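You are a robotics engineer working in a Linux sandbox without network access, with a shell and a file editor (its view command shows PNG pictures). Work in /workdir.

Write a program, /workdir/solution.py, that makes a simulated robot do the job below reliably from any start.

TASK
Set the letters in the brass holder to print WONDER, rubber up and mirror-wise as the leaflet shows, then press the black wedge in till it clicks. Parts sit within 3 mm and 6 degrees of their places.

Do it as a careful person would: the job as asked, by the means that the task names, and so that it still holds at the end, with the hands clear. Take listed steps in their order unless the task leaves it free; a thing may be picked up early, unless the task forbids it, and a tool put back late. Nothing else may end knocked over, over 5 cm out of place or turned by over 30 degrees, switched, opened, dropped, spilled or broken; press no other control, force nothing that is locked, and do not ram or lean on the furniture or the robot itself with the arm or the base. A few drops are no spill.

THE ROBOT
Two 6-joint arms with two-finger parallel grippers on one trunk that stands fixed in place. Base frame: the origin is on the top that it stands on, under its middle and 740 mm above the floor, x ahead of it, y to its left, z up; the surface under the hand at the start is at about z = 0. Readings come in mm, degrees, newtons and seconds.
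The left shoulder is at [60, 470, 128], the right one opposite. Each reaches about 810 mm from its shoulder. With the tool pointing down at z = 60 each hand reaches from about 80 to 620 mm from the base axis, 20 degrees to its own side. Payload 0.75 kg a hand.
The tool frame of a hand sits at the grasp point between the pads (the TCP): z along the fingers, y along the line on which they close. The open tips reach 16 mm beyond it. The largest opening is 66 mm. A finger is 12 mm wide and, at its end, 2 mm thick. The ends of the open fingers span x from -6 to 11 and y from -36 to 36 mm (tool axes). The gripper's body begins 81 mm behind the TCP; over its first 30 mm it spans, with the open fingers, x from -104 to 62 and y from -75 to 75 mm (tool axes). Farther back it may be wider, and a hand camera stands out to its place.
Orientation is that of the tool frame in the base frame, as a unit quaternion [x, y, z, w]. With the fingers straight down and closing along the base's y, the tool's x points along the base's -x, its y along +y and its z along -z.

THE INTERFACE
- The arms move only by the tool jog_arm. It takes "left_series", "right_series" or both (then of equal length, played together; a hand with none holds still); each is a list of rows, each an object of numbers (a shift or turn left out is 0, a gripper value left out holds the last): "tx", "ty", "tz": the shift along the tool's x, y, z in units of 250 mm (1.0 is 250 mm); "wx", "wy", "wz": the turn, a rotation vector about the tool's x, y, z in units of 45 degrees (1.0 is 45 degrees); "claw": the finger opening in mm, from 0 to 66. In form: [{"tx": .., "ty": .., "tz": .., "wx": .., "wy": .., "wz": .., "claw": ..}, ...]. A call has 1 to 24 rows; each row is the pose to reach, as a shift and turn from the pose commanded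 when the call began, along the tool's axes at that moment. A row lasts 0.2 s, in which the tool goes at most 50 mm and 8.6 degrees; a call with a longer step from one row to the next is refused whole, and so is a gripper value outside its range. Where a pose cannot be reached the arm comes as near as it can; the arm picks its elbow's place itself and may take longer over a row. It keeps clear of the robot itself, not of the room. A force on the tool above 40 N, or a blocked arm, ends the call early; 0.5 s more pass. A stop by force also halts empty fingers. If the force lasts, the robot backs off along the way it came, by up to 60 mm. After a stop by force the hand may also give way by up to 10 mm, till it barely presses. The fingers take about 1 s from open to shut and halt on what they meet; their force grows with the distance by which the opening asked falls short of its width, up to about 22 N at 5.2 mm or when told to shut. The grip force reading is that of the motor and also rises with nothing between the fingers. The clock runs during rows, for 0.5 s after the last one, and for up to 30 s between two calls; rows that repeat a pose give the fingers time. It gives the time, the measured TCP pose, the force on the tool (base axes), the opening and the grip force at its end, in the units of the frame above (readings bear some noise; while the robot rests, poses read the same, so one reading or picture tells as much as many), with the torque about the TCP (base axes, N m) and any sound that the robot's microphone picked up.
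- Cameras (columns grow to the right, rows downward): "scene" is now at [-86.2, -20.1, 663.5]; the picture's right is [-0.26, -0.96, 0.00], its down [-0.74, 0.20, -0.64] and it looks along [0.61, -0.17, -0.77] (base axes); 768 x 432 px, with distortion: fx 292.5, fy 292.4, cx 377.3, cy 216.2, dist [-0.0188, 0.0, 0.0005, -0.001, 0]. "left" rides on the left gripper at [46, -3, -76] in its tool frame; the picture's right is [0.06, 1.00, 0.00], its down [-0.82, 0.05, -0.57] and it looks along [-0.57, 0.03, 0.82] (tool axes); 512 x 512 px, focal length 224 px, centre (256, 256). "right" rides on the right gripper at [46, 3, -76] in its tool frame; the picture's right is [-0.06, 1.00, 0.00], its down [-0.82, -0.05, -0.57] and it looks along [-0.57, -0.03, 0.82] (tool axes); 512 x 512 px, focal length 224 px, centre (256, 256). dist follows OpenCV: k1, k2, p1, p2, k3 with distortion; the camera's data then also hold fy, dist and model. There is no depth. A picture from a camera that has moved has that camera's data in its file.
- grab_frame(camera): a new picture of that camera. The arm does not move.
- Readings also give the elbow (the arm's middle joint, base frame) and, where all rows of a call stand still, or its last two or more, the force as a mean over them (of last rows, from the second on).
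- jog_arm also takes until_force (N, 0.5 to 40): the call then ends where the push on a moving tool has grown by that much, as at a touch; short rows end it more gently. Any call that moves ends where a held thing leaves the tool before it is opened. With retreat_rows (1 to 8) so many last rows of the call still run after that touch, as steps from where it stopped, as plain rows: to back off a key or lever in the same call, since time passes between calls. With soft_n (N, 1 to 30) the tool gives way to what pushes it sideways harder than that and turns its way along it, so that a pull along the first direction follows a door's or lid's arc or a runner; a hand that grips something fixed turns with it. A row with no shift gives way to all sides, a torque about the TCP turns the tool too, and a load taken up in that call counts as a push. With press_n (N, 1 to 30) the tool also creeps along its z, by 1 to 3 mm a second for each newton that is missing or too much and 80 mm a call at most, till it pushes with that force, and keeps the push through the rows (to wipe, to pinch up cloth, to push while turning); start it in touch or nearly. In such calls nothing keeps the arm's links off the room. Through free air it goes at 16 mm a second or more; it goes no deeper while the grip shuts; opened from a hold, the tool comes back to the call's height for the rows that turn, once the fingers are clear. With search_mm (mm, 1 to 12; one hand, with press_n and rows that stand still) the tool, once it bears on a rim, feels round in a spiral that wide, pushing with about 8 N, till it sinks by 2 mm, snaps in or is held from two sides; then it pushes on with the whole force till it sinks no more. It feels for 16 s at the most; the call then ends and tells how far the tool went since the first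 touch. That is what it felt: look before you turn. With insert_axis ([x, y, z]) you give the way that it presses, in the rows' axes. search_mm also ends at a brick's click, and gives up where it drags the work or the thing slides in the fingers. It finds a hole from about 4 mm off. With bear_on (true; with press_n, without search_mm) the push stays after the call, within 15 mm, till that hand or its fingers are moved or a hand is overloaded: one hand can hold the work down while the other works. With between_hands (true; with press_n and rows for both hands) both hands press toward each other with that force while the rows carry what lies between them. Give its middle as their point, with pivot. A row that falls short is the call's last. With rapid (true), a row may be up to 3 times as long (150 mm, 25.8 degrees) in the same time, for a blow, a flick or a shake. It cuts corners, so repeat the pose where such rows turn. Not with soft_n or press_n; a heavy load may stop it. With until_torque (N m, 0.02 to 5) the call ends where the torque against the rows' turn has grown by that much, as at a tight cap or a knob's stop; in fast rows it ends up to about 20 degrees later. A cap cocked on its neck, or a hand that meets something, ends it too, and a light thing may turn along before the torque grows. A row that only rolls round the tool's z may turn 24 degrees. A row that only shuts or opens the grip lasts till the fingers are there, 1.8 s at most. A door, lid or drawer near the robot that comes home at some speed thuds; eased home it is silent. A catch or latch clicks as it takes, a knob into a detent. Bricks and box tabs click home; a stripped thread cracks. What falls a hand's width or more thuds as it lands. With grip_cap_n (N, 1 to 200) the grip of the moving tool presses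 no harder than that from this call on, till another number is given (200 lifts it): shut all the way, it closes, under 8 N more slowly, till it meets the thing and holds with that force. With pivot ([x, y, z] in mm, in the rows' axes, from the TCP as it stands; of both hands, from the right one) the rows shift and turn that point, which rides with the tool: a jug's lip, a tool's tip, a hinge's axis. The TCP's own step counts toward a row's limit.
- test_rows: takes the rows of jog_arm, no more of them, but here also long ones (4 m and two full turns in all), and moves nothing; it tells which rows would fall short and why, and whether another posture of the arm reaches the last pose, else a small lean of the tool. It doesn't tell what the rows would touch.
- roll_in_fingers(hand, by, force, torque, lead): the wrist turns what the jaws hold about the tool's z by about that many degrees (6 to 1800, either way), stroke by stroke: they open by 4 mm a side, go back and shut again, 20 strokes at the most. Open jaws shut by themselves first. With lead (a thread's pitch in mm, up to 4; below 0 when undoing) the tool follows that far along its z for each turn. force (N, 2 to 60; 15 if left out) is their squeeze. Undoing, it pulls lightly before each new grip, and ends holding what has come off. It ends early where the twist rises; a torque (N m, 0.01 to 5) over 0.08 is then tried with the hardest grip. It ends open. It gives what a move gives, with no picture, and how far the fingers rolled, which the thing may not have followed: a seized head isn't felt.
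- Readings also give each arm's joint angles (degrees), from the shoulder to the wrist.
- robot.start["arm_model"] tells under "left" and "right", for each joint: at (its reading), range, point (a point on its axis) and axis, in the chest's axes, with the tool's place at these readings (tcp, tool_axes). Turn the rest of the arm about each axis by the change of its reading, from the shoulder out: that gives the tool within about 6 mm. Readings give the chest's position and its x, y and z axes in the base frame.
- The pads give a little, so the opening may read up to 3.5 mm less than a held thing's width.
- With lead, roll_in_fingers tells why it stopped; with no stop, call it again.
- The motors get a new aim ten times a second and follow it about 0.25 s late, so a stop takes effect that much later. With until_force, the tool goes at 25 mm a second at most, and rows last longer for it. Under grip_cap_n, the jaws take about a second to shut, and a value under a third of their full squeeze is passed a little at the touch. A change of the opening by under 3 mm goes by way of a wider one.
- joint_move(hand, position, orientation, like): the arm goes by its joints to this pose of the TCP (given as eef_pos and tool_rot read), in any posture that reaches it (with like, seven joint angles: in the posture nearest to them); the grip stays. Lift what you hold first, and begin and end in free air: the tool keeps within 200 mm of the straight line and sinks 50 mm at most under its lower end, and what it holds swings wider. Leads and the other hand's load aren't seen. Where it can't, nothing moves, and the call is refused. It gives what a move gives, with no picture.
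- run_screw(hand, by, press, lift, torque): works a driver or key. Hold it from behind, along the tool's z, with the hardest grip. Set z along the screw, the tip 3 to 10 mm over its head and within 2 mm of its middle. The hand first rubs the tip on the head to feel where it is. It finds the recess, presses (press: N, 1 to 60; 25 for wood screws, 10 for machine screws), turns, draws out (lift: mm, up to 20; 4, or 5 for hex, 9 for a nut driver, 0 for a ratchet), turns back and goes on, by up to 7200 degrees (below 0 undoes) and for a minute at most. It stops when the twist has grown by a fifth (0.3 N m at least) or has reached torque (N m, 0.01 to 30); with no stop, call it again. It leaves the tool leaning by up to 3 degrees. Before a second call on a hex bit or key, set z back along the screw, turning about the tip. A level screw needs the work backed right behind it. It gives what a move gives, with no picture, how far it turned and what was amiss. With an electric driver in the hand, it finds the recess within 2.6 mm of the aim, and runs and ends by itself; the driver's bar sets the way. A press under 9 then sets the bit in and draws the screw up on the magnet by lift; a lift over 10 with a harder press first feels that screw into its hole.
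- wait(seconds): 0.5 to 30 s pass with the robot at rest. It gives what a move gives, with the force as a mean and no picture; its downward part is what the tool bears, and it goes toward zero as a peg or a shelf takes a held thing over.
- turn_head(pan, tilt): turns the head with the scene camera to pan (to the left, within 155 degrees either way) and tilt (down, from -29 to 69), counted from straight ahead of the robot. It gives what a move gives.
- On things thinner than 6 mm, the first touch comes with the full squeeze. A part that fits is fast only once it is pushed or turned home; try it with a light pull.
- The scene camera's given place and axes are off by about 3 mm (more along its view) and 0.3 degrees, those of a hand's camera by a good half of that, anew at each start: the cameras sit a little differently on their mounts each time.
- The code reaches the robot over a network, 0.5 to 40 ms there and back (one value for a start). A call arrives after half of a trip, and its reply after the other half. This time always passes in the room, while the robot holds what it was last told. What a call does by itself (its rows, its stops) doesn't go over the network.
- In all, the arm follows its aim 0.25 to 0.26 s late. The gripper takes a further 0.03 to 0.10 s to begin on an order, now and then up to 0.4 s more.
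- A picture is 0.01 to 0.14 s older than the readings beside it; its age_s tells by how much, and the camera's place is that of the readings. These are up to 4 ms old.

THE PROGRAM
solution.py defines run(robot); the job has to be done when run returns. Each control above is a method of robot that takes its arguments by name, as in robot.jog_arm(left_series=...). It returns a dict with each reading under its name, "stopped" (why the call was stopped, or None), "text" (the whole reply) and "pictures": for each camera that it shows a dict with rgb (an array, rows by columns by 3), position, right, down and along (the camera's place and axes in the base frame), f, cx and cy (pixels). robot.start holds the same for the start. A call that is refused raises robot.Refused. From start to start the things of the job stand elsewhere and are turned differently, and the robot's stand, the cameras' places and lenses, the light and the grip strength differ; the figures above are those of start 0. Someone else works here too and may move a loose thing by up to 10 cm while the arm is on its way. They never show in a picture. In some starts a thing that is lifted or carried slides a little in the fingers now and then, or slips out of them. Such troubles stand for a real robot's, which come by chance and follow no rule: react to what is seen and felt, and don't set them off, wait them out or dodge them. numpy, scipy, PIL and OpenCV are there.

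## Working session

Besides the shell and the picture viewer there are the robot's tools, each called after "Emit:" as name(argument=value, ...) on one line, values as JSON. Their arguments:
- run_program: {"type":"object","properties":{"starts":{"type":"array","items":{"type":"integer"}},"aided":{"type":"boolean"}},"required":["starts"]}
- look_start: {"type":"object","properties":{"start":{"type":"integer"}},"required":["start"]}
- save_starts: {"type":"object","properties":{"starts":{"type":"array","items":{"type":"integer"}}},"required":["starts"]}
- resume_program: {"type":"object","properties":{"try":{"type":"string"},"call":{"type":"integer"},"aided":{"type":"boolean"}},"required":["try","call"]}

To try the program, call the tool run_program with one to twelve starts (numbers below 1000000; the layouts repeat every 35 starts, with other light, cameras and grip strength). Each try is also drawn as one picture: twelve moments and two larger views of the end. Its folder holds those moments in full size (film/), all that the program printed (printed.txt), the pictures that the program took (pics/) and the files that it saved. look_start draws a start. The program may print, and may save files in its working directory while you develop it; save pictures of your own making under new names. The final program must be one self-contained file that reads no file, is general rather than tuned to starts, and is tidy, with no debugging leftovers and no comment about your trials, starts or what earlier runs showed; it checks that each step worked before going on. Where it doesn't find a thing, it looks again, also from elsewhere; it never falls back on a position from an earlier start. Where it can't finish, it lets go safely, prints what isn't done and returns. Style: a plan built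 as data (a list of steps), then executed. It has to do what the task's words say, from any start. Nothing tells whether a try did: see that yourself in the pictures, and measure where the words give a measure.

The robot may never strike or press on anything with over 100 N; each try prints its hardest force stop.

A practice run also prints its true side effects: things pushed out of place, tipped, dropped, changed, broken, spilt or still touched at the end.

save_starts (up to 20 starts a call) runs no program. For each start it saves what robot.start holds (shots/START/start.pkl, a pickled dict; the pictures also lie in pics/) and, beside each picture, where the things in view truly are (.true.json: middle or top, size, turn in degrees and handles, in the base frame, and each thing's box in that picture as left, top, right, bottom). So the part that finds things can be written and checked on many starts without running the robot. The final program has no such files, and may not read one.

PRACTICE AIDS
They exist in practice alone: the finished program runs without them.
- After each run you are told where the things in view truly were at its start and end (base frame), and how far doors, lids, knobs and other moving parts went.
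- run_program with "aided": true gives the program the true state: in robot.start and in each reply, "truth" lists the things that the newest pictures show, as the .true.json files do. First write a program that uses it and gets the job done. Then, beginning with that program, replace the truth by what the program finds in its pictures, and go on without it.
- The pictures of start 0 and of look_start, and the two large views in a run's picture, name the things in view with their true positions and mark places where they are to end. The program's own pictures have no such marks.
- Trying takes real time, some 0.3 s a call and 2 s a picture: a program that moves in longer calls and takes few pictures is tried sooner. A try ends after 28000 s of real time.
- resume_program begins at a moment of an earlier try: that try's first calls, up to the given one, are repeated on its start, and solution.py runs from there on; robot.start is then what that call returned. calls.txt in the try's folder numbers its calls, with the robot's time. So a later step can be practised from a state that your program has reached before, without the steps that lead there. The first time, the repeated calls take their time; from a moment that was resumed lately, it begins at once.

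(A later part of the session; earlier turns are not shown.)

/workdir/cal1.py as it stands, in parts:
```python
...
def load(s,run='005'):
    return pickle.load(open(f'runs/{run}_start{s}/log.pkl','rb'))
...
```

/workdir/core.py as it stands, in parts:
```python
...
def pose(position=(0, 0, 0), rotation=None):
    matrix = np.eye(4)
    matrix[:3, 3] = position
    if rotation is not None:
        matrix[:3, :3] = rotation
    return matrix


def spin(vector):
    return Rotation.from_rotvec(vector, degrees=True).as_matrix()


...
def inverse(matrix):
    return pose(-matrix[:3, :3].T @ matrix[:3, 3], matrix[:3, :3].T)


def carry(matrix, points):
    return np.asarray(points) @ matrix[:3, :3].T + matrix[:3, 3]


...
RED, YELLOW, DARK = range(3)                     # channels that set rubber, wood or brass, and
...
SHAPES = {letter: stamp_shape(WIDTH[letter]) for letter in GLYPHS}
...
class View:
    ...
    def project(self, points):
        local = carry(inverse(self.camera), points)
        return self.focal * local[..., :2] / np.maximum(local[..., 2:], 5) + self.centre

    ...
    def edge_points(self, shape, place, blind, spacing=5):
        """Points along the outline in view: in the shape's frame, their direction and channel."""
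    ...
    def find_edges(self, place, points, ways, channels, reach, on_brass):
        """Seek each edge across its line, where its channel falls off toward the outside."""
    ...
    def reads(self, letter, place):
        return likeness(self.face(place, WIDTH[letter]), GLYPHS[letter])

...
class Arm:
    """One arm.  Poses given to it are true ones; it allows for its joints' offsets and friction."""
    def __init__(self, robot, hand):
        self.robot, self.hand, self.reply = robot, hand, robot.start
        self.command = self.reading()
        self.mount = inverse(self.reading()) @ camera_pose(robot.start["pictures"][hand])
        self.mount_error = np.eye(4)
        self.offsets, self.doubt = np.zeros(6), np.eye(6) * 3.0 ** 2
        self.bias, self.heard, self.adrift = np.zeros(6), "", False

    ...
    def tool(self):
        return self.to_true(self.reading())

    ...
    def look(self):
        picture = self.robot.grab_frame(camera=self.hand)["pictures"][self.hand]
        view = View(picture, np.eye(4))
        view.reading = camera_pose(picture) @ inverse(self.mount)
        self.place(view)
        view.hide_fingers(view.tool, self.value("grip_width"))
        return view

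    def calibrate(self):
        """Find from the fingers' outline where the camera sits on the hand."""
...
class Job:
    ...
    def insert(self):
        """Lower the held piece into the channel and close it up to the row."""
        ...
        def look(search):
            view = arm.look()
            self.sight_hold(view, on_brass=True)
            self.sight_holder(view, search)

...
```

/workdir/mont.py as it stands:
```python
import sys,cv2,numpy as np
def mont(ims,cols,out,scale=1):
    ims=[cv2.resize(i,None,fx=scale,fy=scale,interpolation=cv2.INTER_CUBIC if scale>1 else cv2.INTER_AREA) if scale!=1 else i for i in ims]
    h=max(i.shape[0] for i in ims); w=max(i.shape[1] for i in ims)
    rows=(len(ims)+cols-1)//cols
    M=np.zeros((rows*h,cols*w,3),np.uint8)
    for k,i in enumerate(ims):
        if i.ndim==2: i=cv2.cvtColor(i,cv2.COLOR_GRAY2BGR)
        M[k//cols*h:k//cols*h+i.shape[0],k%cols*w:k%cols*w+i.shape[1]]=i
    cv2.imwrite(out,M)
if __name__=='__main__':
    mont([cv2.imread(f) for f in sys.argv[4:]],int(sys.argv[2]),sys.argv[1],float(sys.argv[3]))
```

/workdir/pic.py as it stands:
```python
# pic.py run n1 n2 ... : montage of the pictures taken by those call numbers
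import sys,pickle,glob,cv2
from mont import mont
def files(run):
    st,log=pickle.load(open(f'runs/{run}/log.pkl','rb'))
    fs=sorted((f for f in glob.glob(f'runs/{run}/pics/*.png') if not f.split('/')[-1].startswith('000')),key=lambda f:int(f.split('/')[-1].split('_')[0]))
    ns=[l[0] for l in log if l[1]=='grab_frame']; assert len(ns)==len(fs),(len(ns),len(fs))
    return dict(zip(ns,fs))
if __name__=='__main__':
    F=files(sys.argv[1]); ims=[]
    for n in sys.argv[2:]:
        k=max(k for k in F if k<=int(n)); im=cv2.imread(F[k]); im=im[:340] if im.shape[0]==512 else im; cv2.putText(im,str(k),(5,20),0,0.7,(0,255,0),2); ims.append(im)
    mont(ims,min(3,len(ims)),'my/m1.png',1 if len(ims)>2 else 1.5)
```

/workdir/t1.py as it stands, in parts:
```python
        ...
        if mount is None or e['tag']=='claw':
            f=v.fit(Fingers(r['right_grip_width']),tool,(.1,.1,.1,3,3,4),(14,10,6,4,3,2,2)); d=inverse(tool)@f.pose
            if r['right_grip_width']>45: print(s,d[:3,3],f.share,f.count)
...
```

```bash
cd /workdir && ls runs | tail; cut -c1-230 runs/016_start4/res.txt | head -150; awk '{print $2, $3}' runs/016_start4/calls.txt | head -5
```

```text
009_start4
010_start4
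011_start4
012_start0
012_start4
013_start8
014_start8
015_start8
016_start0
016_start4
  5     4  survey ->  strangers [(440, -232), (448, -134), (337, -409), (316, -334), (402, -78), (339, -109), (403, 216), (319, 41), (265, -21), (426, -306)] H [ 252.6 -241.6    0. ] [  0.    0.  169.1]
  7     7    fit sight_holder 1.00 n106 a22 [-0.5 -1.3 -0.6] [-0.7 -5.3  0.8]
  7     7  sight_holder -> [ 256.6 -233.2   -3.3] [  0.   0. 165.] 
  7     7  pick R
  9     9     fit make_out 1.00 n10 a8 [ 0.9  0.2 -3.1] [ 0.1 -1.  -1.3]
  9     9   study -> N(318,-331,23) S(334,-410,86) E(450,-237,-80) wedge(434,-310,8) strangers [(448, -134), (402, -78), (339, -109), (403, 216), (319, 41), (265, -21)] off [ 0.2 -0.5 -0.5 -4.3 -0.4 -0.3]
 11    12   study -> N(318,-331,23) S(334,-410,86) E(450,-237,-80) wedge(434,-310,8) O(342,-109,54) D(410,-82,18) A(272,-14,-93) R(452,-142,-165) strangers [(403, 216), (319, 41)] off [ 0.2 -0.4 -0.4 -4.3 -0.3 -0.3]
 13    17   study -> N(318,-331,23) S(334,-410,86) E(450,-237,-80) wedge(434,-310,8) O(342,-109,54) D(409,-74,18) A(272,-14,-93) R(452,-135,-166) strangers [(403, 216), (319, 41)] off [ 0.2 -0.3 -0.3 -4.3 -0.2 -0.2]
 13    17     fit sight_piece 1.00 n22 a14 [-0.2  0.   0.2] [ 0.   0.8 -0. ]
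 13    17   sight_piece -> [ 452.2 -135.8    0.2] [  -0.     0.  -166.9] true [ 452. -135.    0.] [  -0.   -0. -163.]
 15    19     fit sight_piece 0.94 n33 a23 [ 0.8 -0.  -1.1] [0.3 1.  0.4]
 15    19   sight_piece -> [ 450.8 -136.    -0.9] [  -0.     0.  -166.7] true [ 452. -135.    0.] [  -0.   -0. -163.]
 19    24     fit sight_hold 0.93 n25 a25 [-0.3  0.   1. ] [-0.  -0.  -0.1]
 19    24  pick -> R right w 20.7 hold [ 4.2 -0.  32.1] [ -0.1 179.8   0. ]
 19    24  insert R
 21    26     fit sight_hold 1.00 n28 a28 [ 0.4  0.  -1.1] [0.1 0.1 0.3]
 21    26     fit sight_holder 1.00 n70 a21 [1.3 1.  2.3] [-0.  -0.1 -0.1]
 21    26   sight_holder -> piece [24.8 -6.4 58.7] [0.1 0.3 0.1] TRUE R dxyz [24.4 -7.7 59. ] yaw 0 tilt 0
 25    30     fit sight_hold 0.93 n27 a27 [-0.3 -0.   0.1] [ 0.3  0.4 -0.1]
 25    30     fit sight_holder 1.00 n32 a0 [ 0.1 -0.9  0.3] [ 0.  -0.3  0.3]
 25    30   sight_holder -> piece [ 5.6  5.1 27.4] [ 4.4  0.5 -0.3] TRUE R dxyz [ 5.1  2.8 27. ] yaw 0 tilt 4
 28    34     push piece [ 5.7  3.5 20.3] [5.  0.2 0.1] F [0.8 0.4 2.4] w 20.7
 29    36     push piece [ 6.4  1.8 18.1] [ 5.3 -0.1 -0.1] F [1.5 4.6 0.7] w 20.7
 30    37     push piece [ 4.1 -0.5 16.2] [ 0.2  0.3 -0. ] F [-2.4 -0.8 -1.9] w 20.7
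 31    39     push piece [ 4.4 -0.4 11.3] [-0.9  0.5  0.2] F [-0.7  1.2  6.2] w 20.7
 32    41     push piece [-1.3 -1.  13.1] [-0.  -0.   0.7] F [3.9 1.3 1.1] w 20.7
 37    48    fit sight_holder 1.00 n109 a23 [-0.2  0.5  1.1] [-0.  -1.2  0.7]
 37    48  sight_holder -> [ 251.3 -241.7   -0. ] [ -0.  -0. 166.] 
 37    48  misplaced -> [] TRUE R dxyz [ 0.6  0.9 11. ] yaw 0 tilt 0
 37    48  pick E
 39    51     fit make_out 0.35 n9 a9 [-0.2 -0.   0.1] [ 0.  -0.   6.8]
 39    51   study -> N(318,-331,23) S(334,-410,86) wedge(434,-310,8) O(342,-109,54) D(409,-74,18) A(272,-14,-93) E(443,-233,-81) strangers [(403, 216), (319, 41)] off [ 0.2 -0.2 -0.2 -4.2 -0.  -0. ]
 39    51     fit sight_piece 0.95 n21 a15 [ 0.1  0.  -1.7] [ 0.1 -0.3 -0. ]
 39    51   sight_piece -> [ 443.9 -233.    -1.7] [  0.    0.  -81.6] true [ 444. -234.    0.] [  0.   0. -78.]
 41    53     fit sight_piece 0.88 n29 a21 [ 0.2  0.9 -0.6] [ 0.3 -0.3  0.6]
 41    53   sight_piece -> [ 443.1 -233.2   -2.2] [  0.   -0.  -81.1] true [ 444. -234.    0.] [  0.   0. -78.]
 45    58     fit sight_hold 1.00 n28 a28 [1.5 0.1 0.7] [ 0.1 -0.4  0.1]
 45    58  pick -> E right w 20.7 hold [-3.2 -0.  32.4] [179.9  -0.2  -0.7]
 45    58  insert E
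 47    63     fit sight_hold 1.00 n27 a27 [ 0.2 -0.   0.2] [-0.1 -0.4 -0.2]
 47    63     fit sight_holder 1.00 n71 a12 [-0.7 -0.9 -0.5] [ 0.  -0.5 -0.3]
 47    63   sight_holder -> piece [-49.6   6.3  60.7] [0.  0.2 0.2] TRUE E dxyz [-48.6   7.2  62. ] yaw -1 tilt 0
 51    67     fit sight_hold 0.78 n21 a21 [1.3 0.  2.2] [ 0.  -0.7  0. ]
 51    67     fit sight_holder 0.00 n0 a0 [0. 0. 0.] [0. 0. 0.]
 51    67   !! insert the holder is not where it was
 51    67  recover 
 55    73  survey -> N(318,-331,23) S(334,-410,86) wedge(434,-310,8) O(342,-109,54) D(409,-74,18) A(272,-14,-93) strangers [(403, 216), (319, 41)] H [ 252.6 -240.6    0. ] [  0.    0.  169.7]
 55    73  put_down E
 58    81     fit sight_hold 1.00 n28 a28 [-1.3  0.  -2.3] [-0.   0.5 -0.1]
 61    86     push piece [ 52.  -89.5  -1.4] [  -0.5    0.2 -139.8] F [ 0.8 -0.2  3. ] w 20.7
 64    90  put_down -> N(318,-331,23) S(334,-410,86) wedge(434,-310,8) O(342,-109,54) D(409,-74,18) A(272,-14,-93) E(260,-150,29) strangers [(403, 216), (319, 41)]
 64    90  pick E
 66    91   study -> N(318,-331,23) S(334,-410,86) wedge(434,-310,8) O(342,-109,54) D(409,-74,18) A(273,-19,-93) E(259,-148,29) strangers [(403, 216), (319, 41)] off [ 0.1 -0.2 -0.2 -4.1 -0.   0. ]
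 66    91     fit sight_piece 1.00 n24 a18 [ 0.1  0.  -1.5] [ 0.  -0.6  0. ]
 66    91   sight_piece -> [ 259.4 -149.    -1.5] [ 0.  -0.  29.9] true [ 262. -147.    0.] [ 0.  0. 34.]
 68    93     fit sight_piece 1.00 n33 a25 [-0.3 -0.2 -0.2] [ 0.1 -0.4  0. ]
 68    93   sight_piece -> [ 259.1 -149.5   -1.7] [ 0.  0. 30.] true [ 262. -147.    0.] [ 0.  0. 34.]
 72    98     fit sight_hold 1.00 n28 a28 [-0.3  0.  -0. ] [-0.2 -0.2 -0. ]
 72    98  pick -> E right w 20.7 hold [-2.2 -0.1 32.4] [-179.8   -0.1    0.4]
 72    98  insert E
 75   106     fit sight_hold 0.96 n27 a27 [1.2 0.1 2.1] [ 0.2 -0.5  0.1]
 75   106     fit sight_holder 1.00 n81 a16 [ 1.5  0.1 -1.5] [ 0.  -0.1 -0.8]
 75   106   sight_holder -> piece [55.4 -2.3 63.6] [ 0.1 -0.1  4. ] TRUE E dxyz [55.6 -1.9 63. ] yaw 4 tilt 1
 75   106  put_down E
 77   108     fit sight_hold 1.00 n28 a28 [-0.9 -0.1 -1.4] [-0.1  0.4 -0.1]
 79   112     push piece [ 56.1 -93.3   0.2] [-0.1  0.1  3.4] F [-0.1  1.2  7. ] w 20.7
 82   116  put_down -> N(318,-331,23) S(334,-410,86) wedge(434,-310,8) O(342,-109,54) D(409,-74,18) A(273,-19,-93) E(260,-150,169) strangers [(403, 216), (319, 41)]
 82   116  pick E
 84   117   study -> N(318,-331,23) S(334,-410,86) wedge(434,-310,8) O(342,-109,54) D(409,-74,18) E(260,-149,169) A(275,-21,-93) strangers [(403, 216), (319, 41)] off [ 0.1 -0.1 -0.1 -4.   0.1 -0.1]
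 84   117     fit sight_piece 1.00 n24 a18 [-0.   0.  -1.2] [ 0.1  0.1 -0. ]
 84   117   sight_piece -> [ 260.2 -149.7   -1.2] [ -0.    0.  169.1] true [ 261. -147.    0.] [  0.   0. 173.]
 86   119     fit sight_piece 1.00 n33 a25 [-0.3  0.1 -0.7] [ 0.2 -0.   0.1]
 86   119   sight_piece -> [ 260.5 -149.7   -1.9] [ -0.    0.  169.1] true [ 261. -147.    0.] [  0.   0. 173.]
 92   127     fit sight_hold 1.00 n27 a27 [-0.3  0.2  1.2] [ 0.1 -0.2  0. ]
 92   127  pick -> E right w 20.7 hold [-2.1 -0.2 31.7] [179.9  -0.   -0.2]
 92   127  insert E
 94   128     fit sight_hold 0.96 n26 a26 [0.9 0.  1.5] [-0.1 -0.4  0. ]
 94   128     fit sight_holder 1.00 n86 a16 [ 0.  -0.5 -0.1] [-0.  -0.1 -0. ]
 94   128   sight_holder -> piece [53.9 -1.1 60.4] [ 0.   0.2 -0.1] TRUE E dxyz [55.4 -0.9 61. ] yaw -1 tilt 0
 97   132     fit sight_hold 0.81 n22 a22 [ 0.9 -0.2  1.1] [-0.  -0.7 -0. ]
 97   132     fit sight_holder 1.00 n78 a0 [ 0.1 -3.4  0.2] [ 0.  -0.5 -0. ]
 97   132   sight_holder -> piece [ 4.6  7.2 29.2] [ 4.7  0.3 -0.3] TRUE E dxyz [ 6.3  6.7 29. ] yaw -1 tilt 5
101   137     push piece [ 5.5  2.4 20.4] [ 4.3  0.3 -0. ] F [ 0.2 -1.   2.4] w 20.7
102   138     push piece [ 6.   0.6 16.5] [5.  0.1 0.1] F [2.3 4.4 0.7] w 20.7
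103   140     push piece [ 5.  -0.4 15.1] [-0.2  0.3  0.2] F [-1.1 -2.  -0.9] w 20.7
104   142     push piece [ 5.5 -0.4 10.8] [-0.5  0.1 -0.2] F [1.4 2.  7.3] w 20.7
105   144     push piece [-0.3 -0.4 11. ] [-0.1 -0.2  0.7] F [4.5 2.6 2. ] w 20.7
110   152    fit sight_holder 1.00 n103 a15 [0.5 1.2 0.9] [-0. -1.  0.]
110   152  sight_holder -> [ 251.9 -240.6   -0.3] [ -0.    0.  165.7] 
110   152  misplaced -> [] TRUE E dxyz [ 1.3  0.8 11. ] yaw 0 tilt 0
110   152  pick D
113   158   study -> N(318,-331,23) S(334,-410,86) wedge(434,-310,8) A(275,-21,-93) D(405,-79,18) O(337,-106,53) strangers [(403, 216), (319, 41)] off [ 0.1 -0.2 -0.2 -4.2  0.   0.2]
113   158     fit sight_piece 1.00 n23 a15 [ 0.1  0.  -0.2] [ 0.1 -0.3  0. ]
113   158   sight_piece -> [405.5 -79.3  -0.2] [ 0.  -0.  18.7] true [407. -78.   0.] [ 0.  0. 22.]
116   161     fit sight_piece 1.00 n35 a25 [-0.5 -0.2 -1.3] [ 0.1 -0.5 -0.8]
116   161   sight_piece -> [404.8 -79.7  -1.6] [ 0.  -0.  17.9] true [407. -78.   0.] [ 0.  0. 22.]
120   166     fit sight_hold 0.90 n26 a26 [ 0.2 -0.   0.8] [-0.3 -0.4 -0.1]
120   166  pick -> D right w 20.7 hold [-2.9 -0.1 32.9] [-179.7   -0.2    0.7]
120   166  insert D
123   174     fit sight_hold 0.90 n28 a28 [0.9 0.1 1.4] [-0.2 -0.7 -0. ]
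123   174     fit sight_holder 1.00 n79 a15 [ 0.2  0.1 -1.4] [-0.  -0.1 -0.1]
123   174   sight_holder -> piece [39.9 -3.4 60.2] [0.1 0.3 0.4] TRUE D dxyz [40.3 -2.7 61. ] yaw 0 tilt 0
126   177     fit sight_hold 0.68 n21 a21 [ 0.9 -0.2  1.3] [-0.2 -0.8 -0.2]
126   177     fit sight_holder 1.00 n76 a0 [ 0.1 -2.8  0.2] [ 0.  -0.4  0. ]
126   177   sight_holder -> piece [ 5.3  7.  28.7] [ 4.9  0.1 -0.3] TRUE D dxyz [ 6.2  6.5 29. ] yaw -1 tilt 5
130   182     push piece [ 6.3  3.4 21.2] [4.7 0.1 0.3] F [ 0.  -0.4  5.6] w 20.7
131   184     push piece [ 6.1  0.1 18.2] [ 5.1 -0.3 -0.3] F [0.5 2.3 1.1] w 20.7
132   185     push piece [ 6.6 -0.4 17. ] [-0.  -0.1 -0.1] F [-1.6 -2.6  0.2] w 20.7
133   187     push piece [ 5.5  0.2 10.4] [-0.2  0.2  0.1] F [-0.8  0.1  1.2] w 20.7
134   190     push piece [-0.9 -0.3 12.1] [-0.3 -0.1  0.5] F [3.  1.6 0.5] w 20.7
139   197    fit sight_holder 1.00 n100 a14 [0.6 0.  1. ] [-0. -1.  0.]
139   197  sight_holder -> [ 252.  -240.8   -0.2] [ -0.    0.  165.7] 
139   197  misplaced -> [] TRUE D dxyz [ 1.1  0.6 11. ] yaw -1 tilt 0
139   197  pick N
141   199     fit make_out 1.00 n10 a8 [ 0.9  0.2 -2.7] [ 0.  -0.1 -2. ]
141   199   study -> wedge(432,-314,7) A(275,-21,-93) O(337,-106,53) N(317,-333,23) S(332,-412,86) strangers [(403, 216), (319, 41), (241, -208)] off [ 0.2 -0.2 -0.2 -4.3 -0.   0.4]
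141   199     fit sight_piece 1.00 n24 a14 [-0.  -0.  -2.1] [-0.   0.1  0. ]
141   199   sight_piece -> [ 317.3 -333.7   -2.1] [-0.  -0.  23.1] true [ 318. -334.    0.] [ 0.  0. 27.]
143   201     fit sight_piece 1.00 n37 a25 [ 0.2 -0.2 -0.2] [-0.2  0.3  0.3]
143   201   sight_piece -> [ 317.6 -333.6   -2.4] [-0.  -0.  23.4] true [ 318. -334.    0.] [ 0.  0. 27.]
148   207     fit sight_hold 0.77 n23 a23 [-0.4 -0.1 -0.4] [-0.5  0.5  0.1]
148   207  pick -> N right w 20.7 hold [ 2.8 -0.2 33.7] [  0.2 179.    0.8]
148   207  insert N
150   210     fit sight_hold 0.74 n23 a23 [-1.1 -0.3  1.9] [-0.2  0.5 -0. ]
150   210     fit sight_holder 1.00 n73 a14 [-0.  -0.2 -1.8] [-0. -0. -0.]
150   210   sight_holder -> piece [25.4 -4.1 65.9] [ -0.1   0.5 180. ] TRUE N dxyz [25.7 -3.9 65. ] yaw -1 tilt 1
155   215     fit sight_hold 0.65 n20 a20 [-0.1  0.1  0.3] [ 0.6  0.  -0.2]
155   215     fit sight_holder 1.00 n78 a0 [ 0.  -1.2  0.2] [ 0.  -0.2  0. ]
155   215   sight_holder -> piece [ 4.7  3.7 28.2] [  -0.9    6.5 -179.7] TRUE N dxyz [ 5.3  2.6 27. ] yaw 0 tilt 4
157   218     push piece [ 5.5  2.5 21.9] [  -0.2    7.  -179.7] F [-0.1 -0.1  1.5] w 20.7
158   219     push piece [ 5.1  0.4 19.5] [   0.     8.  -179.8] F [0.  4.2 0.3] w 20.7
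159   220     push piece [ 5.9 -0.1 17.1] [  -0.1    0.3 -179.8] F [-2.  -1.  -1.1] w 20.7
160   222     push piece [ 6.   0.  11.9] [  0.1   0.3 179.9] F [-0.3  1.5  8.4] w 20.7
161   225     push piece [-0.6 -0.  15.3] [   0.3    0.3 -179.6] F [3.8 1.5 0.5] w 20.7
161   225   !! insert the N does not go down
161   225  recover 
165   231  survey -> wedge(432,-314,7) A(275,-21,-93) O(337,-106,53) S(332,-412,86) strangers [(241, -208), (403, 216), (319, 41)] H [ 251.9 -241.4    0. ] [  0.    0.  168.7]
165   231  insert N
167   234     fit sight_hold 0.77 n24 a24 [-0.1  0.2  0.3] [ 0.3 -0.   0.1]
167   234     fit sight_holder 1.00 n74 a15 [ 0.2 -0.6 -2.1] [-0.  -0.1 -0. ]
167   234   sight_holder -> piece [24.8 -2.3 64.6] [  -0.7   -0.8 -177. ] TRUE N dxyz [25.4 -2.  63. ] yaw 3 tilt 1
171   238     fit sight_hold 0.61 n19 a19 [-0.2  0.1  0.4] [ 0.7  0.1 -0.1]
171   238     fit sight_holder 1.00 n80 a0 [ 0.  -1.2  0.3] [ 0. -0.  0.]
171   238   sight_holder -> piece [ 6.   4.9 27.6] [  -0.6    7.8 -179.6] TRUE N dxyz [ 6.1  3.8 26. ] yaw 0 tilt 5
177   246     push piece [ 5.8  1.9 21. ] [  0.6  -7.  179.7] F [ 0.  -1.6  2.5] w 20.7
178   247     push piece [ 7.   0.4 18.1] [ -0.3  -8.4 179.7] F [ 1.3  6.  -0.6] w 20.7
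179   248     push piece [ 4.5 -0.9 15.6] [  -0.2   -0.1 -179.9] F [-0.9 -2.  -1.1] w 20.7
180   250     push piece [ 4.2 -0.6 11.7] [  0.6   0.8 179.7] F [-1.   3.  11.3] w 20.7
181   253     push piece [-0.6 -0.7 12.9] [   0.4   -0.5 -179.6] F [ 3.1  2.1 -0.1] w 20.7
186   260    fit sight_holder 0.99 n93 a14 [ 0.3 -0.2 -0.5] [-0.  -1.   0.1]
0.0 s
2.4 s
2.4 s
3.6 s
3.6 s
```

```bash
cd /workdir && cut -c1-200 runs/016_start4/res.txt | sed -n '150,400p' | grep -v '  fit ' ; python3 - <<'E'
import pickle,collections
st,log=pickle.load(open('runs/016_start4/log.pkl','rb'))
print(collections.Counter(l[1] for l in log))
E
```

```text
186   260  sight_holder -> [ 253.  -239.5   -2. ] [ -0.    0.  165.9] 
186   260  misplaced -> [] TRUE N dxyz [ 0.7 -0.2 11. ] yaw 0 tilt 0
186   260  pick O
188   262   study -> wedge(432,-314,7) S(332,-412,86) O(343,-110,54) A(275,-16,-92) strangers [(241, -208), (403, 216), (319, 41)] off [ 0.2 -0.3 -0.3 -4.5 -0.1  0.3]
188   262   sight_piece -> [ 344.  -110.6   -1.1] [-0.   0.  54.1] true [ 343. -109.    0.] [ 0.  0. 58.]
191   266   sight_piece -> [ 343.4 -110.2   -1.3] [-0. -0. 54.] true [ 343. -109.    0.] [ 0.  0. 58.]
196   272  pick -> O right w 20.7 hold [ 3.6 -0.2 33.3] [  0.1 179.8   1.1]
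196   272  put_down O
1399   354     push piece [ -20.1 -123.6    1.1] [   0.1    0.2 -112.1] F [0.1 0.9 6.7] w 20.7
1402   358  put_down -> wedge(432,-314,7) S(332,-412,86) A(275,-16,-92) O(290,-120,53) strangers [(241, -208), (403, 216), (319, 41)]
1402   358  pick O
1404   359   study -> wedge(432,-314,7) S(332,-412,86) A(275,-16,-92) O(291,-120,53) strangers [(241, -208), (403, 216), (319, 41)] off [ 0.2 -0.4 -0.4 -4.4 -0.1  0.3]
1404   359   sight_piece -> [ 291.5 -120.2   -1.7] [-0.  -0.  53.7] true [ 290. -119.    0.] [ 0.  0. 58.]
1407   362   sight_piece -> [ 291.  -120.4   -1.6] [-0.   0.  54.3] true [ 290. -119.    0.] [ 0.  0. 58.]
1412   369  pick -> O right w 20.7 hold [ 4.8 -0.1 32.5] [  -0.3 -179.6   -0.8]
1412   369  put_down O
2782   444     push piece [ -20.  -124.6    1.2] [  -0.2    0.  -111.3] F [-0.7 -0.2  4. ] w 20.7
2785   448  put_down -> wedge(432,-314,7) S(332,-412,86) A(275,-16,-92) O(290,-120,54) strangers [(241, -208), (403, 216), (319, 41)]
2785   448  pick O
2787   452   study -> wedge(432,-314,7) S(332,-412,86) A(275,-16,-92) O(289,-118,54) strangers [(403, 216), (319, 41)] off [ 0.2 -0.4 -0.4 -4.3 -0.1  0.3]
2787   452   sight_piece -> [ 289.5 -118.5   -1.8] [-0.  -0.  54.3] true [ 290. -118.    0.] [ 0.  0. 58.]
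2789   454   sight_piece -> [ 288.6 -118.8   -1.8] [-0.   0.  54.6] true [ 290. -118.    0.] [ 0.  0. 58.]
2793   459  pick -> O right w 20.2 hold [-0.   3.7 31.6] [-127.3  126.7    0.7]
2793   459  put_down O
2798   465     push piece [ -19.9 -123.6    1.7] [  -0.    -0.1 -111.3] F [1.5 1.2 5.4] w 20.2
2801   470  put_down -> wedge(432,-314,7) S(332,-412,86) A(275,-16,-92) O(290,-120,54) strangers [(403, 216), (319, 41)]
2801   470  pick O
2803   473   study -> wedge(432,-314,7) S(332,-412,86) A(275,-16,-92) O(292,-120,54) strangers [(403, 216), (319, 41)] off [ 0.2 -0.4 -0.4 -4.2 -0.   0.3]
2803   473   sight_piece -> [ 292.  -120.1   -1.5] [-0.   0.  54.6] true [ 291. -118.    0.] [ 0.  0. 58.]
2805   475   sight_piece -> [ 291.9 -119.8   -1.6] [-0.  -0.  54.9] true [ 291. -118.    0.] [ 0.  0. 58.]
2810   481  pick -> O right w 20.7 hold [ 3.4 -0.1 32.3] [ -0.3 179.9   0.4]
2810   481  insert O
2812   485   sight_holder -> piece [-31.4   2.5  60.4] [-0.1  0.5  0.2] TRUE O dxyz [-32.3   0.6  61. ] yaw 0 tilt 1
2816   491     settle left 2.6 of 2.0 after 2
2817   491   sight_holder -> piece [ 2.7 -2.4 30.4] [ 4.5  2.8 -0.4] TRUE O dxyz [ 3.4 -6.3 30. ] yaw -1 tilt 4
2820   495     push piece [ 5.8  3.2 20.3] [ 4.4  0.6 -0.1] F [-0.4 -2.2  3.4] w 20.7
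2821   496     push piece [ 6.9  1.7 17.2] [ 5.3 -0.  -0.1] F [0.8 7.9 2.5] w 20.7
2822   498     push piece [ 5.4  0.4 14.4] [ 0.2  0.2 -0.2] F [-1.8  1.1 -0.1] w 20.7
2823   499     push piece [ 4.9  0.  11.2] [-0.9  0.4 -0.3] F [-0.7  3.5  9.2] w 20.7
2824   502     push piece [-1.6 -0.6 12.1] [-0.1 -0.   0.7] F [3.9 4.7 2. ] w 20.7
2829   509  sight_holder -> [ 252.5 -239.8   -0.2] [ -0.   -0.  165.8] 
2829   509  misplaced -> [] TRUE O dxyz [ 0.4 -0.5 11. ] yaw 1 tilt 0
2829   509  pick W
2831   513   study -> wedge(432,-314,7) S(332,-412,86) W(324,38,-35) A(264,-21,-93) strangers [(403, 216)] off [ 0.1 -0.3 -0.3 -4.2  0.  -0.3]
2833   516   study -> wedge(432,-314,7) S(332,-412,86) W(325,40,-35) A(265,-18,-93) strangers [(403, 216)] off [ 0.1 -0.3 -0.3 -4.2  0.  -0.3]
2833   516   sight_piece -> [325.2  40.8  -0.8] [  0.    0.  -35.3] true [323.  42.   0.] [  0.   0. -32.]
2835   519   sight_piece -> [323.8  41.2  -0.6] [  0.   -0.  -35.5] true [323.  42.   0.] [  0.   0. -32.]
2841   526  pick -> W right w 20.7 hold [-3.7 -0.1 32.7] [-179.7   -0.1    0.8]
2841   526  insert W
2844   532   sight_holder -> piece [-12.3  -3.4  64.3] [-0.7 -3.   0.7] TRUE W dxyz [-14.3  -2.7  62. ] yaw 1 tilt 0
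2844   532  put_down W
2849   539     push piece [ -45.2 -127.6    0.9] [ 0.  -0.1  0.4] F [-0.1  0.7  3.7] w 20.7
2852   544  put_down -> wedge(432,-314,7) S(332,-412,86) A(265,-18,-93) W(290,-120,166) strangers [(403, 216)]
2852   544  pick W
2854   545   study -> wedge(432,-314,7) S(332,-412,86) W(289,-120,165) A(273,-19,-93) strangers [(403, 216)] off [ 0.1 -0.3 -0.3 -4.  -0.  -0.3]
2854   545   sight_piece -> [ 290.  -120.9   -1.2] [ -0.    0.  165.9] true [ 290. -118.    0.] [  0.   0. 169.]
2856   547   sight_piece -> [ 289.8 -121.    -0.8] [ -0.    0.  165.9] true [ 290. -118.    0.] [  0.   0. 169.]
2860   552     settle left 1.7 of 1.3 after 4
2863   555  pick -> W right w 20.7 hold [-1.9  0.  31.8] [180.    0.    0.1]
2863   555  insert W
2865   557   sight_holder -> piece [-12.4   1.   62.5] [ 0.4 -2.7 -0.1] TRUE W dxyz [-14.8   0.3  59. ] yaw 0 tilt 0
2865   557  put_down W
2871   570     push piece [ -43.2 -127.4    1.3] [   0.1   -0.3 -149.7] F [0.8 0.  5.1] w 20.7
2874   574  put_down -> wedge(432,-314,7) S(332,-412,86) A(273,-19,-93) W(290,-120,15) strangers [(403, 216)]
2874   574  pick W
2876   575   study -> wedge(432,-314,7) S(332,-412,86) W(288,-118,15) A(270,-17,-93) strangers [(403, 216)] off [ 0.1 -0.2 -0.2 -4.   0.  -0.3]
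2876   575   sight_piece -> [ 288.4 -119.1   -1.1] [-0.  -0.  15.9] true [ 291. -117.    0.] [ 0.  0. 19.]
2879   578   sight_piece -> [ 288.1 -119.6   -1.2] [ 0.  -0.  15.6] true [ 291. -117.    0.] [ 0.  0. 19.]
2884   584  pick -> W right w 20.7 hold [-3.4 -0.1 33.2] [-179.8   -0.4   -0.2]
2884   584  insert W
2887   592   sight_holder -> piece [-11.8  -0.8  61.7] [-0.2  0.4  0.3] TRUE W dxyz [-11.7  -0.1  62. ] yaw 0 tilt 1
2891   596   sight_holder -> piece [ 7.2  2.4 31.8] [ 5.1 -1.9 -0.5] TRUE W dxyz [ 5.4  1.1 29. ] yaw 0 tilt 4
2895   601     push piece [ 5.5  1.4 22.3] [4.2 0.3 0. ] F [ 0.7 -2.5  3.1] w 20.7
2896   603     push piece [ 7.1  0.2 18.4] [ 5.3 -0.  -0.4] F [1.6 5.5 1.7] w 20.7
2897   604     push piece [ 5.2 -1.5 16.4] [ 0.1 -0.3 -0.3] F [-0.1 -1.7 -1.7] w 20.7
2898   605     push piece [ 4.3 -1.3 12.8] [-1.2  0.4 -0.3] F [-0.2  1.3 10.6] w 21.0
2899   608     push piece [-0.6 -1.6 14.6] [-0.5 -0.2  0.2] F [2.5 1.  1. ] w 20.7
2899   608   !! insert the W does not go down
2899   608  recover 
2903   614  survey -> wedge(432,-314,7) S(332,-412,86) A(270,-17,-93) strangers [(403, 216)] H [ 252.9 -240.4    0. ] [  0.   0. 168.]
2903   614  insert W
2905   618   sight_holder -> piece [-17.3  -2.6  64.8] [-0.5  0.6  2.1] TRUE W dxyz [-18.6  -1.5  63. ] yaw 3 tilt 1
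2909   622   sight_holder -> piece [ 5.5  1.3 28.3] [4.4 0.3 0.1] TRUE W dxyz [ 5.6  0.2 26. ] yaw 0 tilt 5
2912   626     push piece [ 4.9  2.3 23.9] [4.4 0.2 0.3] F [ 1.1  1.  12.2] w 20.7
2913   627     push piece [ 5.8 -0.8 18.5] [ 5.  -0.1 -0.2] F [1.  3.8 0.1] w 21.0
2914   629     push piece [ 5.5 -1.2 16.2] [-0.1 -0.1  0.1] F [-1.4 -2.7 -1. ] w 21.0
2915   630     push piece [ 5.2 -0.7 12.5] [-0.6  0.2 -0.1] F [ 1.   3.9 14. ] w 20.7
2916   633     push piece [-0.9 -1.5 14. ] [-0.3 -0.3  0.3] F [3.4 2.6 1. ] w 20.7
2921   640  sight_holder -> [ 252.9 -239.3   -1.5] [ -0.    0.  165.3] 
2921   640  misplaced -> [] TRUE W dxyz [-0.3 -1.  11. ] yaw 0 tilt 0
2921   640  pick wedge
2923   644   study -> wedge(429,-307,7) S(332,-412,86) A(270,-17,-93) strangers [(403, 216)] off [ 0.2 -0.2 -0.2 -4.   0.1 -0.3]
2923   644   sight_piece -> [ 429.1 -308.    -0.7] [-0.  -0.   7.7] true [ 430. -308.    0.] [  -0.   -0. -169.]
2926   647   sight_piece -> [ 429.1 -308.7   -0.9] [-0.  -0.   7.7] true [ 430. -308.    0.] [  -0.   -0. -169.]
2932   654  pick -> wedge right w 20.7 hold [ 2.7 -0.1 31.5] [  0.4 179.6   0.3]
2932   654  insert wedge
2935   660   sight_holder -> piece [29.7 -5.9 61.9] [-0.2  0.4 -0.8] TRUE wedge dxyz [29.5 -8.3 62. ] yaw -1 tilt 0
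2939   666     settle left 2.5 of 2.0 after 2
2940   666   sight_holder -> piece [-0.2  3.6 28.9] [ 4.  -0.   0.2] TRUE wedge dxyz [ 0.3  0.3 29. ] yaw 0 tilt 4
2944   671     push piece [ 0.1  3.  21.3] [4.7 0.1 0. ] F [-0.3 -0.5  1.2] w 20.7
2945   672     push piece [ 1.1  1.1 18.5] [ 5.6 -0.1 -0.2] F [0.5 6.3 0.6] w 20.7
2946   674     push piece [ 0.6 -1.  16.8] [ 0.1 -0.1 -0.1] F [-1.2 -0.2  0. ] w 20.7
2947   676     push piece [-0.1 -0.7 11.7] [-0.5 -0.  -0.2] F [-1.1  0.   2.4] w 20.7
2952   683  sight_holder -> [ 252.3 -238.7   -0.8] [ -0.    0.  165.1] 
2952   683  misplaced -> [] TRUE wedge dxyz [ 0.7 -0.7 12. ] yaw 0 tilt 0
2954   686  sight_holder -> [ 249.7 -244.1   -1.2] [ -0.    0.  164.9] 
2960   694    push [61.1 -1.6 58.1] F [-0.1 -1.2  2.5] w 0.0
2961   695  HEARD snap [0.3, -1.4, 7.5] [-0.4, -0.5, -0.5]
2961   695    push [61.1 -1.4 57.2] F [-0.7  1.3  7.5] w 0.0
2964   700  sight_holder -> [ 252.8 -238.4   -1. ] [ -0.    0.  165.1] 
2964   700  misplaced -> [] TRUE wedge dxyz [ 0.7 -0.7 11. ] yaw 0 tilt 0
Counter({'test_rows': 2563, 'jog_arm': 307, 'grab_frame': 91, 'turn_head': 4})
```

```bash
cd /workdir && cut -c1-200 runs/016_start0/res.txt | head -70
```

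```text
  6     7  survey ->  strangers [(492, -48), (343, -414), (293, -498), (355, -262), (322, -212), (416, 214), (240, -138), (275, -24), (140, -379), (284, -389)] H [ 240.2 -275.5    0. ] [  0.   0. 178.
  8    10    fit sight_holder 1.00 n110 a22 [ 0.2 -0.8 -0.6] [-1.9 -3.  -1.4]
  8    10  sight_holder -> [ 238.5 -266.4   -2.1] [ -0.  -0. 174.] 
  8    10  pick R
 10    12   study -> D(318,-206,29) N(348,-258,23) W(239,-124,31) strangers [(492, -48), (343, -414), (293, -498), (416, 214), (275, -24), (140, -379), (284, -389)] off [-0.1 -0.6 -0.6 -2.  -0.5  0.1]
 12    15   study -> D(318,-206,29) N(348,-258,23) W(239,-124,31) A(269,-18,-94) strangers [(492, -48), (343, -414), (293, -498), (416, 214), (140, -379), (284, -389)] off [-0.1 -0.5 -0.5 -2.1 -0.5  0
 14    18   study -> D(318,-206,29) N(348,-258,23) W(239,-124,31) A(269,-18,-94) E(488,-40,-179) strangers [(343, -414), (293, -498), (416, 214), (140, -379), (284, -389)] off [-0.1 -0.5 -0.5 -2.  -0.
 16    22     fit make_out 0.89 n25 a16 [-0.9  5.2 -1.9] [-0.2 -0.6 -4.3]
 16    22   study -> D(318,-206,29) N(348,-258,23) W(239,-124,31) A(269,-18,-94) E(488,-40,-179) S(339,-407,85) strangers [(293, -498), (416, 214), (140, -379), (284, -389)] off [-0.1 -0.5 -0.5 -2.  -
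 18    24   study -> D(318,-206,29) N(348,-258,23) W(239,-124,31) A(269,-18,-94) E(488,-40,-179) S(338,-412,85) strangers [(293, -498), (416, 214), (140, -379)] off [-0.1 -0.5 -0.5 -2.  -0.5  0.4]
 20    25     fit make_out 1.00 n10 a6 [ 2.   4.8 -1.6] [ 0.1 -0.1  6.2]
 20    25   study -> D(318,-206,29) N(348,-258,23) W(239,-124,31) A(269,-18,-94) E(488,-40,-179) S(338,-412,85) O(289,-491,71) strangers [(416, 214), (140, -379)] off [-0.1 -0.5 -0.5 -2.  -0.5  0.4]
 27    28     fit make_out 0.00 n0 a0 [0. 0. 0.] [0. 0. 0.]
 27    28     fit make_out 1.00 n9 a8 [-0.5  0.9 -1.7] [-0.  -0.1  6.3]
 27    28   study -> D(318,-206,29) N(348,-258,23) W(239,-124,31) A(269,-18,-94) E(488,-40,-179) S(338,-412,85) O(289,-491,71) R(140,-367,-98) wedge(286,-391,26) strangers [(416, 214)] off [-0.1 -0.5 
 77    35     fit make_out 0.00 n0 a0 [0. 0. 0.] [0. 0. 0.]
 77    35     fit make_out 0.43 n10 a10 [-0.5  3.   6.2] [ 0.1 -0.   2.1]
 77    35     fit make_out 0.95 n19 a17 [-2.   1.8  0.8] [ 0.  -0.7  3.4]
 77    35   study -> D(318,-206,29) N(348,-258,23) W(239,-124,31) A(269,-18,-94) E(488,-40,-179) S(338,-412,85) O(289,-491,71) wedge(284,-396,23) R(135,-374,-97) strangers [(416, 214), (182, -294)] of
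 77    35  pick -> None right w 35.1 hold None
 77    35  pick R
145    39     fit make_out 0.00 n0 a0 [0. 0. 0.] [0. 0. 0.]
145    39     fit make_out 0.35 n7 a7 [ 0.2 -0.5 -0.8] [ 0.  -0.2  0.3]
145    39   study -> D(318,-206,29) N(348,-258,23) W(239,-124,31) A(269,-18,-94) E(488,-40,-179) S(338,-412,85) O(289,-491,71) wedge(284,-396,23) R(136,-374,-97) strangers [(416, 214), (196, -296)] of
148    39     fit sight_piece 1.00 n22 a14 [-0.1  0.  -0.7] [0.  0.3 0. ]
148    39   sight_piece -> [ 136.2 -374.8   -0.6] [  0.    0.  -97.8] true [ 136. -375.    0.] [ -0.  -0. -94.]
151    42     fit sight_piece 1.00 n27 a16 [ 0.3  0.1 -1.1] [-0. -0. -0.]
151    42   sight_piece -> [ 134.7 -374.9   -1.8] [  0.    0.  -97.8] true [ 136. -375.    0.] [ -0.  -0. -94.]
155    47     fit sight_hold 0.83 n15 a15 [-0.7  0.  -2.9] [ 0.  -1.5  0.2]
155    47  pick -> R right w 21.0 hold [-9.1  0.  34.8] [176.5  -0.4  35.1]
155    47  insert R
160    50     fit sight_hold 0.39 n7 a7 [-0. -0. -0.] [-0.  -0.1  0.3]
160    50   !! insert the R does not sit right in the fingers
160    50  recover 
163    54  survey -> D(318,-206,29) N(348,-258,23) W(239,-124,31) A(269,-18,-94) E(488,-40,-179) S(338,-412,85) O(289,-491,71) wedge(284,-396,23) strangers [(416, 214)] H [ 240.7 -275.5    0. ] [  0. 
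163    54  insert R
165    58     fit sight_hold 0.39 n7 a7 [-0. -0. -0.] [-0.  -0.1  0.2]
165    58   !! insert the R does not sit right in the fingers
165    58  recover 
168    62  survey -> D(318,-206,29) N(348,-258,23) W(239,-124,31) A(269,-18,-94) E(488,-40,-179) S(338,-412,85) O(289,-491,71) wedge(284,-396,23) strangers [(416, 214)] H [ 239.9 -275.5    0. ] [  0. 
168    62  insert R
170    65     fit sight_hold 0.39 n7 a7 [-0.1 -0.  -0. ] [-0.  -0.1  0.2]
170    65   !! insert the R does not sit right in the fingers
170    65  recover 
173    69  survey -> D(318,-206,29) N(348,-258,23) W(239,-124,31) A(269,-18,-94) E(488,-40,-179) S(338,-412,85) O(289,-491,71) wedge(284,-396,23) strangers [(416, 214)] H [ 240.2 -275.7    0. ] [  0. 
173    69  insert R
175    72     fit sight_hold 0.39 n7 a7 [-0.1 -0.  -0. ] [-0.  -0.1  0. ]
175    72   !! insert the R does not sit right in the fingers
175    72  recover 
178    76  survey -> D(318,-206,29) N(348,-258,23) W(239,-124,31) A(269,-18,-94) E(488,-40,-179) S(338,-412,85) O(289,-491,71) wedge(284,-396,23) strangers [(416, 214)] H [ 240.6 -275.7    0. ] [  0. 
178    76  insert R
180    79     fit sight_hold 0.39 n7 a7 [-0.1 -0.  -0. ] [-0.  -0.1  0.3]
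180    79   !! insert the R does not sit right in the fingers
180    79  recover 
183    83  survey -> D(318,-206,29) N(348,-258,23) W(239,-124,31) A(269,-18,-94) E(488,-40,-179) S(338,-412,85) O(289,-491,71) wedge(284,-396,23) strangers [(416, 214)] H [ 240.1 -275.5    0. ] [  0. 
183    83  insert R
185    86     fit sight_hold 0.39 n7 a7 [-0.1 -0.  -0. ] [-0.  -0.1  0.3]
185    86   !! insert the R does not sit right in the fingers
185    86  recover 
188    90  survey -> D(318,-206,29) N(348,-258,23) W(239,-124,31) A(269,-18,-94) E(488,-40,-179) S(338,-412,85) O(289,-491,71) wedge(284,-396,23) strangers [(416, 214)] H [ 240.6 -275.7    0. ] [  0. 
188    90  insert R
190    93     fit sight_hold 0.33 n6 a6 [-0.1 -0.  -0. ] [-0.  -0.2  0.1]
190    93   !! insert the R does not sit right in the fingers
190    93  recover 
190    93  put_down R
192    96     fit sight_hold 0.72 n13 a13 [-0.  -0.  -1.1] [-0.  -0.3 -0.2]
195   101     push piece [ -46.6 -157.6   -2.8] [0.3 0.4 0.2] F [ 0.3 -1.   2. ] w 21.0
198   106  put_down -> D(318,-206,29) N(348,-258,23) W(239,-124,31) A(269,-18,-94) E(488,-40,-179) S(338,-412,85) O(289,-491,71) wedge(284,-396,23) R(350,-120,178) strangers [(416, 214)]
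```

```bash
cd /workdir && python3 pic.py 016_start0 151 155 160 192 && ls my/m1.png
```

```text
my/m1.png
```

View /workdir/my/m1.png

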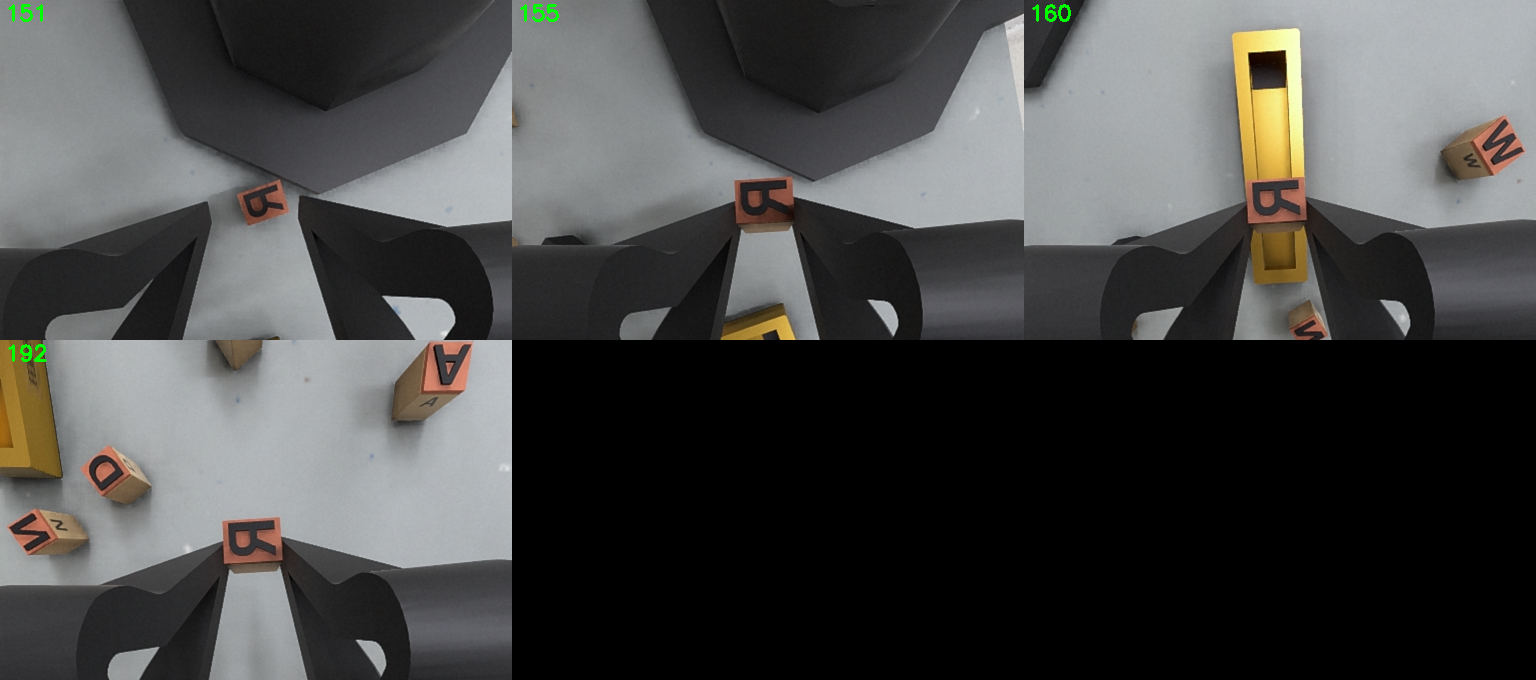

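```bash
cd /workdir && cat > /tmp/d1.py <<'E'
import sys,pickle; sys.path.insert(0,'/workdir')
from core import *
import json,cv2
from pic import files
F=files('016_start0')
st,log=pickle.load(open('runs/016_start0/log.pkl','rb'))
def load(n):
    f=F[n]; j=json.load(open(f.replace('.png','.json'))); j['rgb']=cv2.imread(f)[...,::-1].copy(); return j
class Rb:
    start=st
    def grab_frame(s,camera): return {'pictures':{camera:s.p}}
r=Rb(); arm=Arm(r,'right')
L={l[0]:l for l in log}
first=[n for n in F if 'right' in F[n]][0]
r.p=load(first); print(arm.calibrate())
hold=pose((-9.1,0,34.8),spin((176.5,-0.4,35.1)))
ims=[]
for n in (155,160,192):
    r.p=load(n); arm.reply=L[n-1][3] if 'clock' in L[n-1][3] else arm.reply
    arm.reply=dict(arm.reply); arm.reply['right_grip_width']=21.0
    v=arm.look(); free=abs(hold[:3,1]); g=v.tool@inverse(hold)
    fit=v.fit(SHAPES['R'],g,np.r_[1+5*free,3-2.3*free],on_brass=n==160); print(fit[1:],v.reads('R',fit.pose))
    im=cv2.resize(r.p['rgb'][150:260,200:310,::-1],None,fx=5,fy=5,interpolation=cv2.INTER_CUBIC)
    pts,ways,ch=v.edge_points(SHAPES['R'],fit.pose,None); e,o,c=v.find_edges(fit.pose,pts,ways,ch,2,n==160)
    for p,q,k,h in zip(v.project(carry(fit.pose,pts)),e,c,ch):
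        cv2.circle(im,tuple(np.int32((p-(200,150)+.5)*5)),2,(0,255,0) if h==RED else (0,255,255),-1)
        if k: cv2.circle(im,tuple(np.int32((q-(200,150)+.5)*5)),4,(255,0,0),1)
    red=np.uint8(np.clip(v.channels[150:260,200:310,RED]*3+60,0,255))
    ims.append(np.vstack([im,cv2.cvtColor(cv2.resize(red,None,fx=5,fy=5),cv2.COLOR_GRAY2BGR)]))
cv2.imwrite('my/m1.png',np.hstack(ims))
E
python3 /tmp/d1.py
```

```text
True
(np.float64(0.8333333333333334), np.int64(15), np.int64(15)) -0.058763258159160614
(np.float64(0.3888888888888889), np.int64(7), np.int64(7)) -0.22396649420261383
(np.float64(0.7222222222222222), np.int64(13), np.int64(13)) -0.22776249051094055
```

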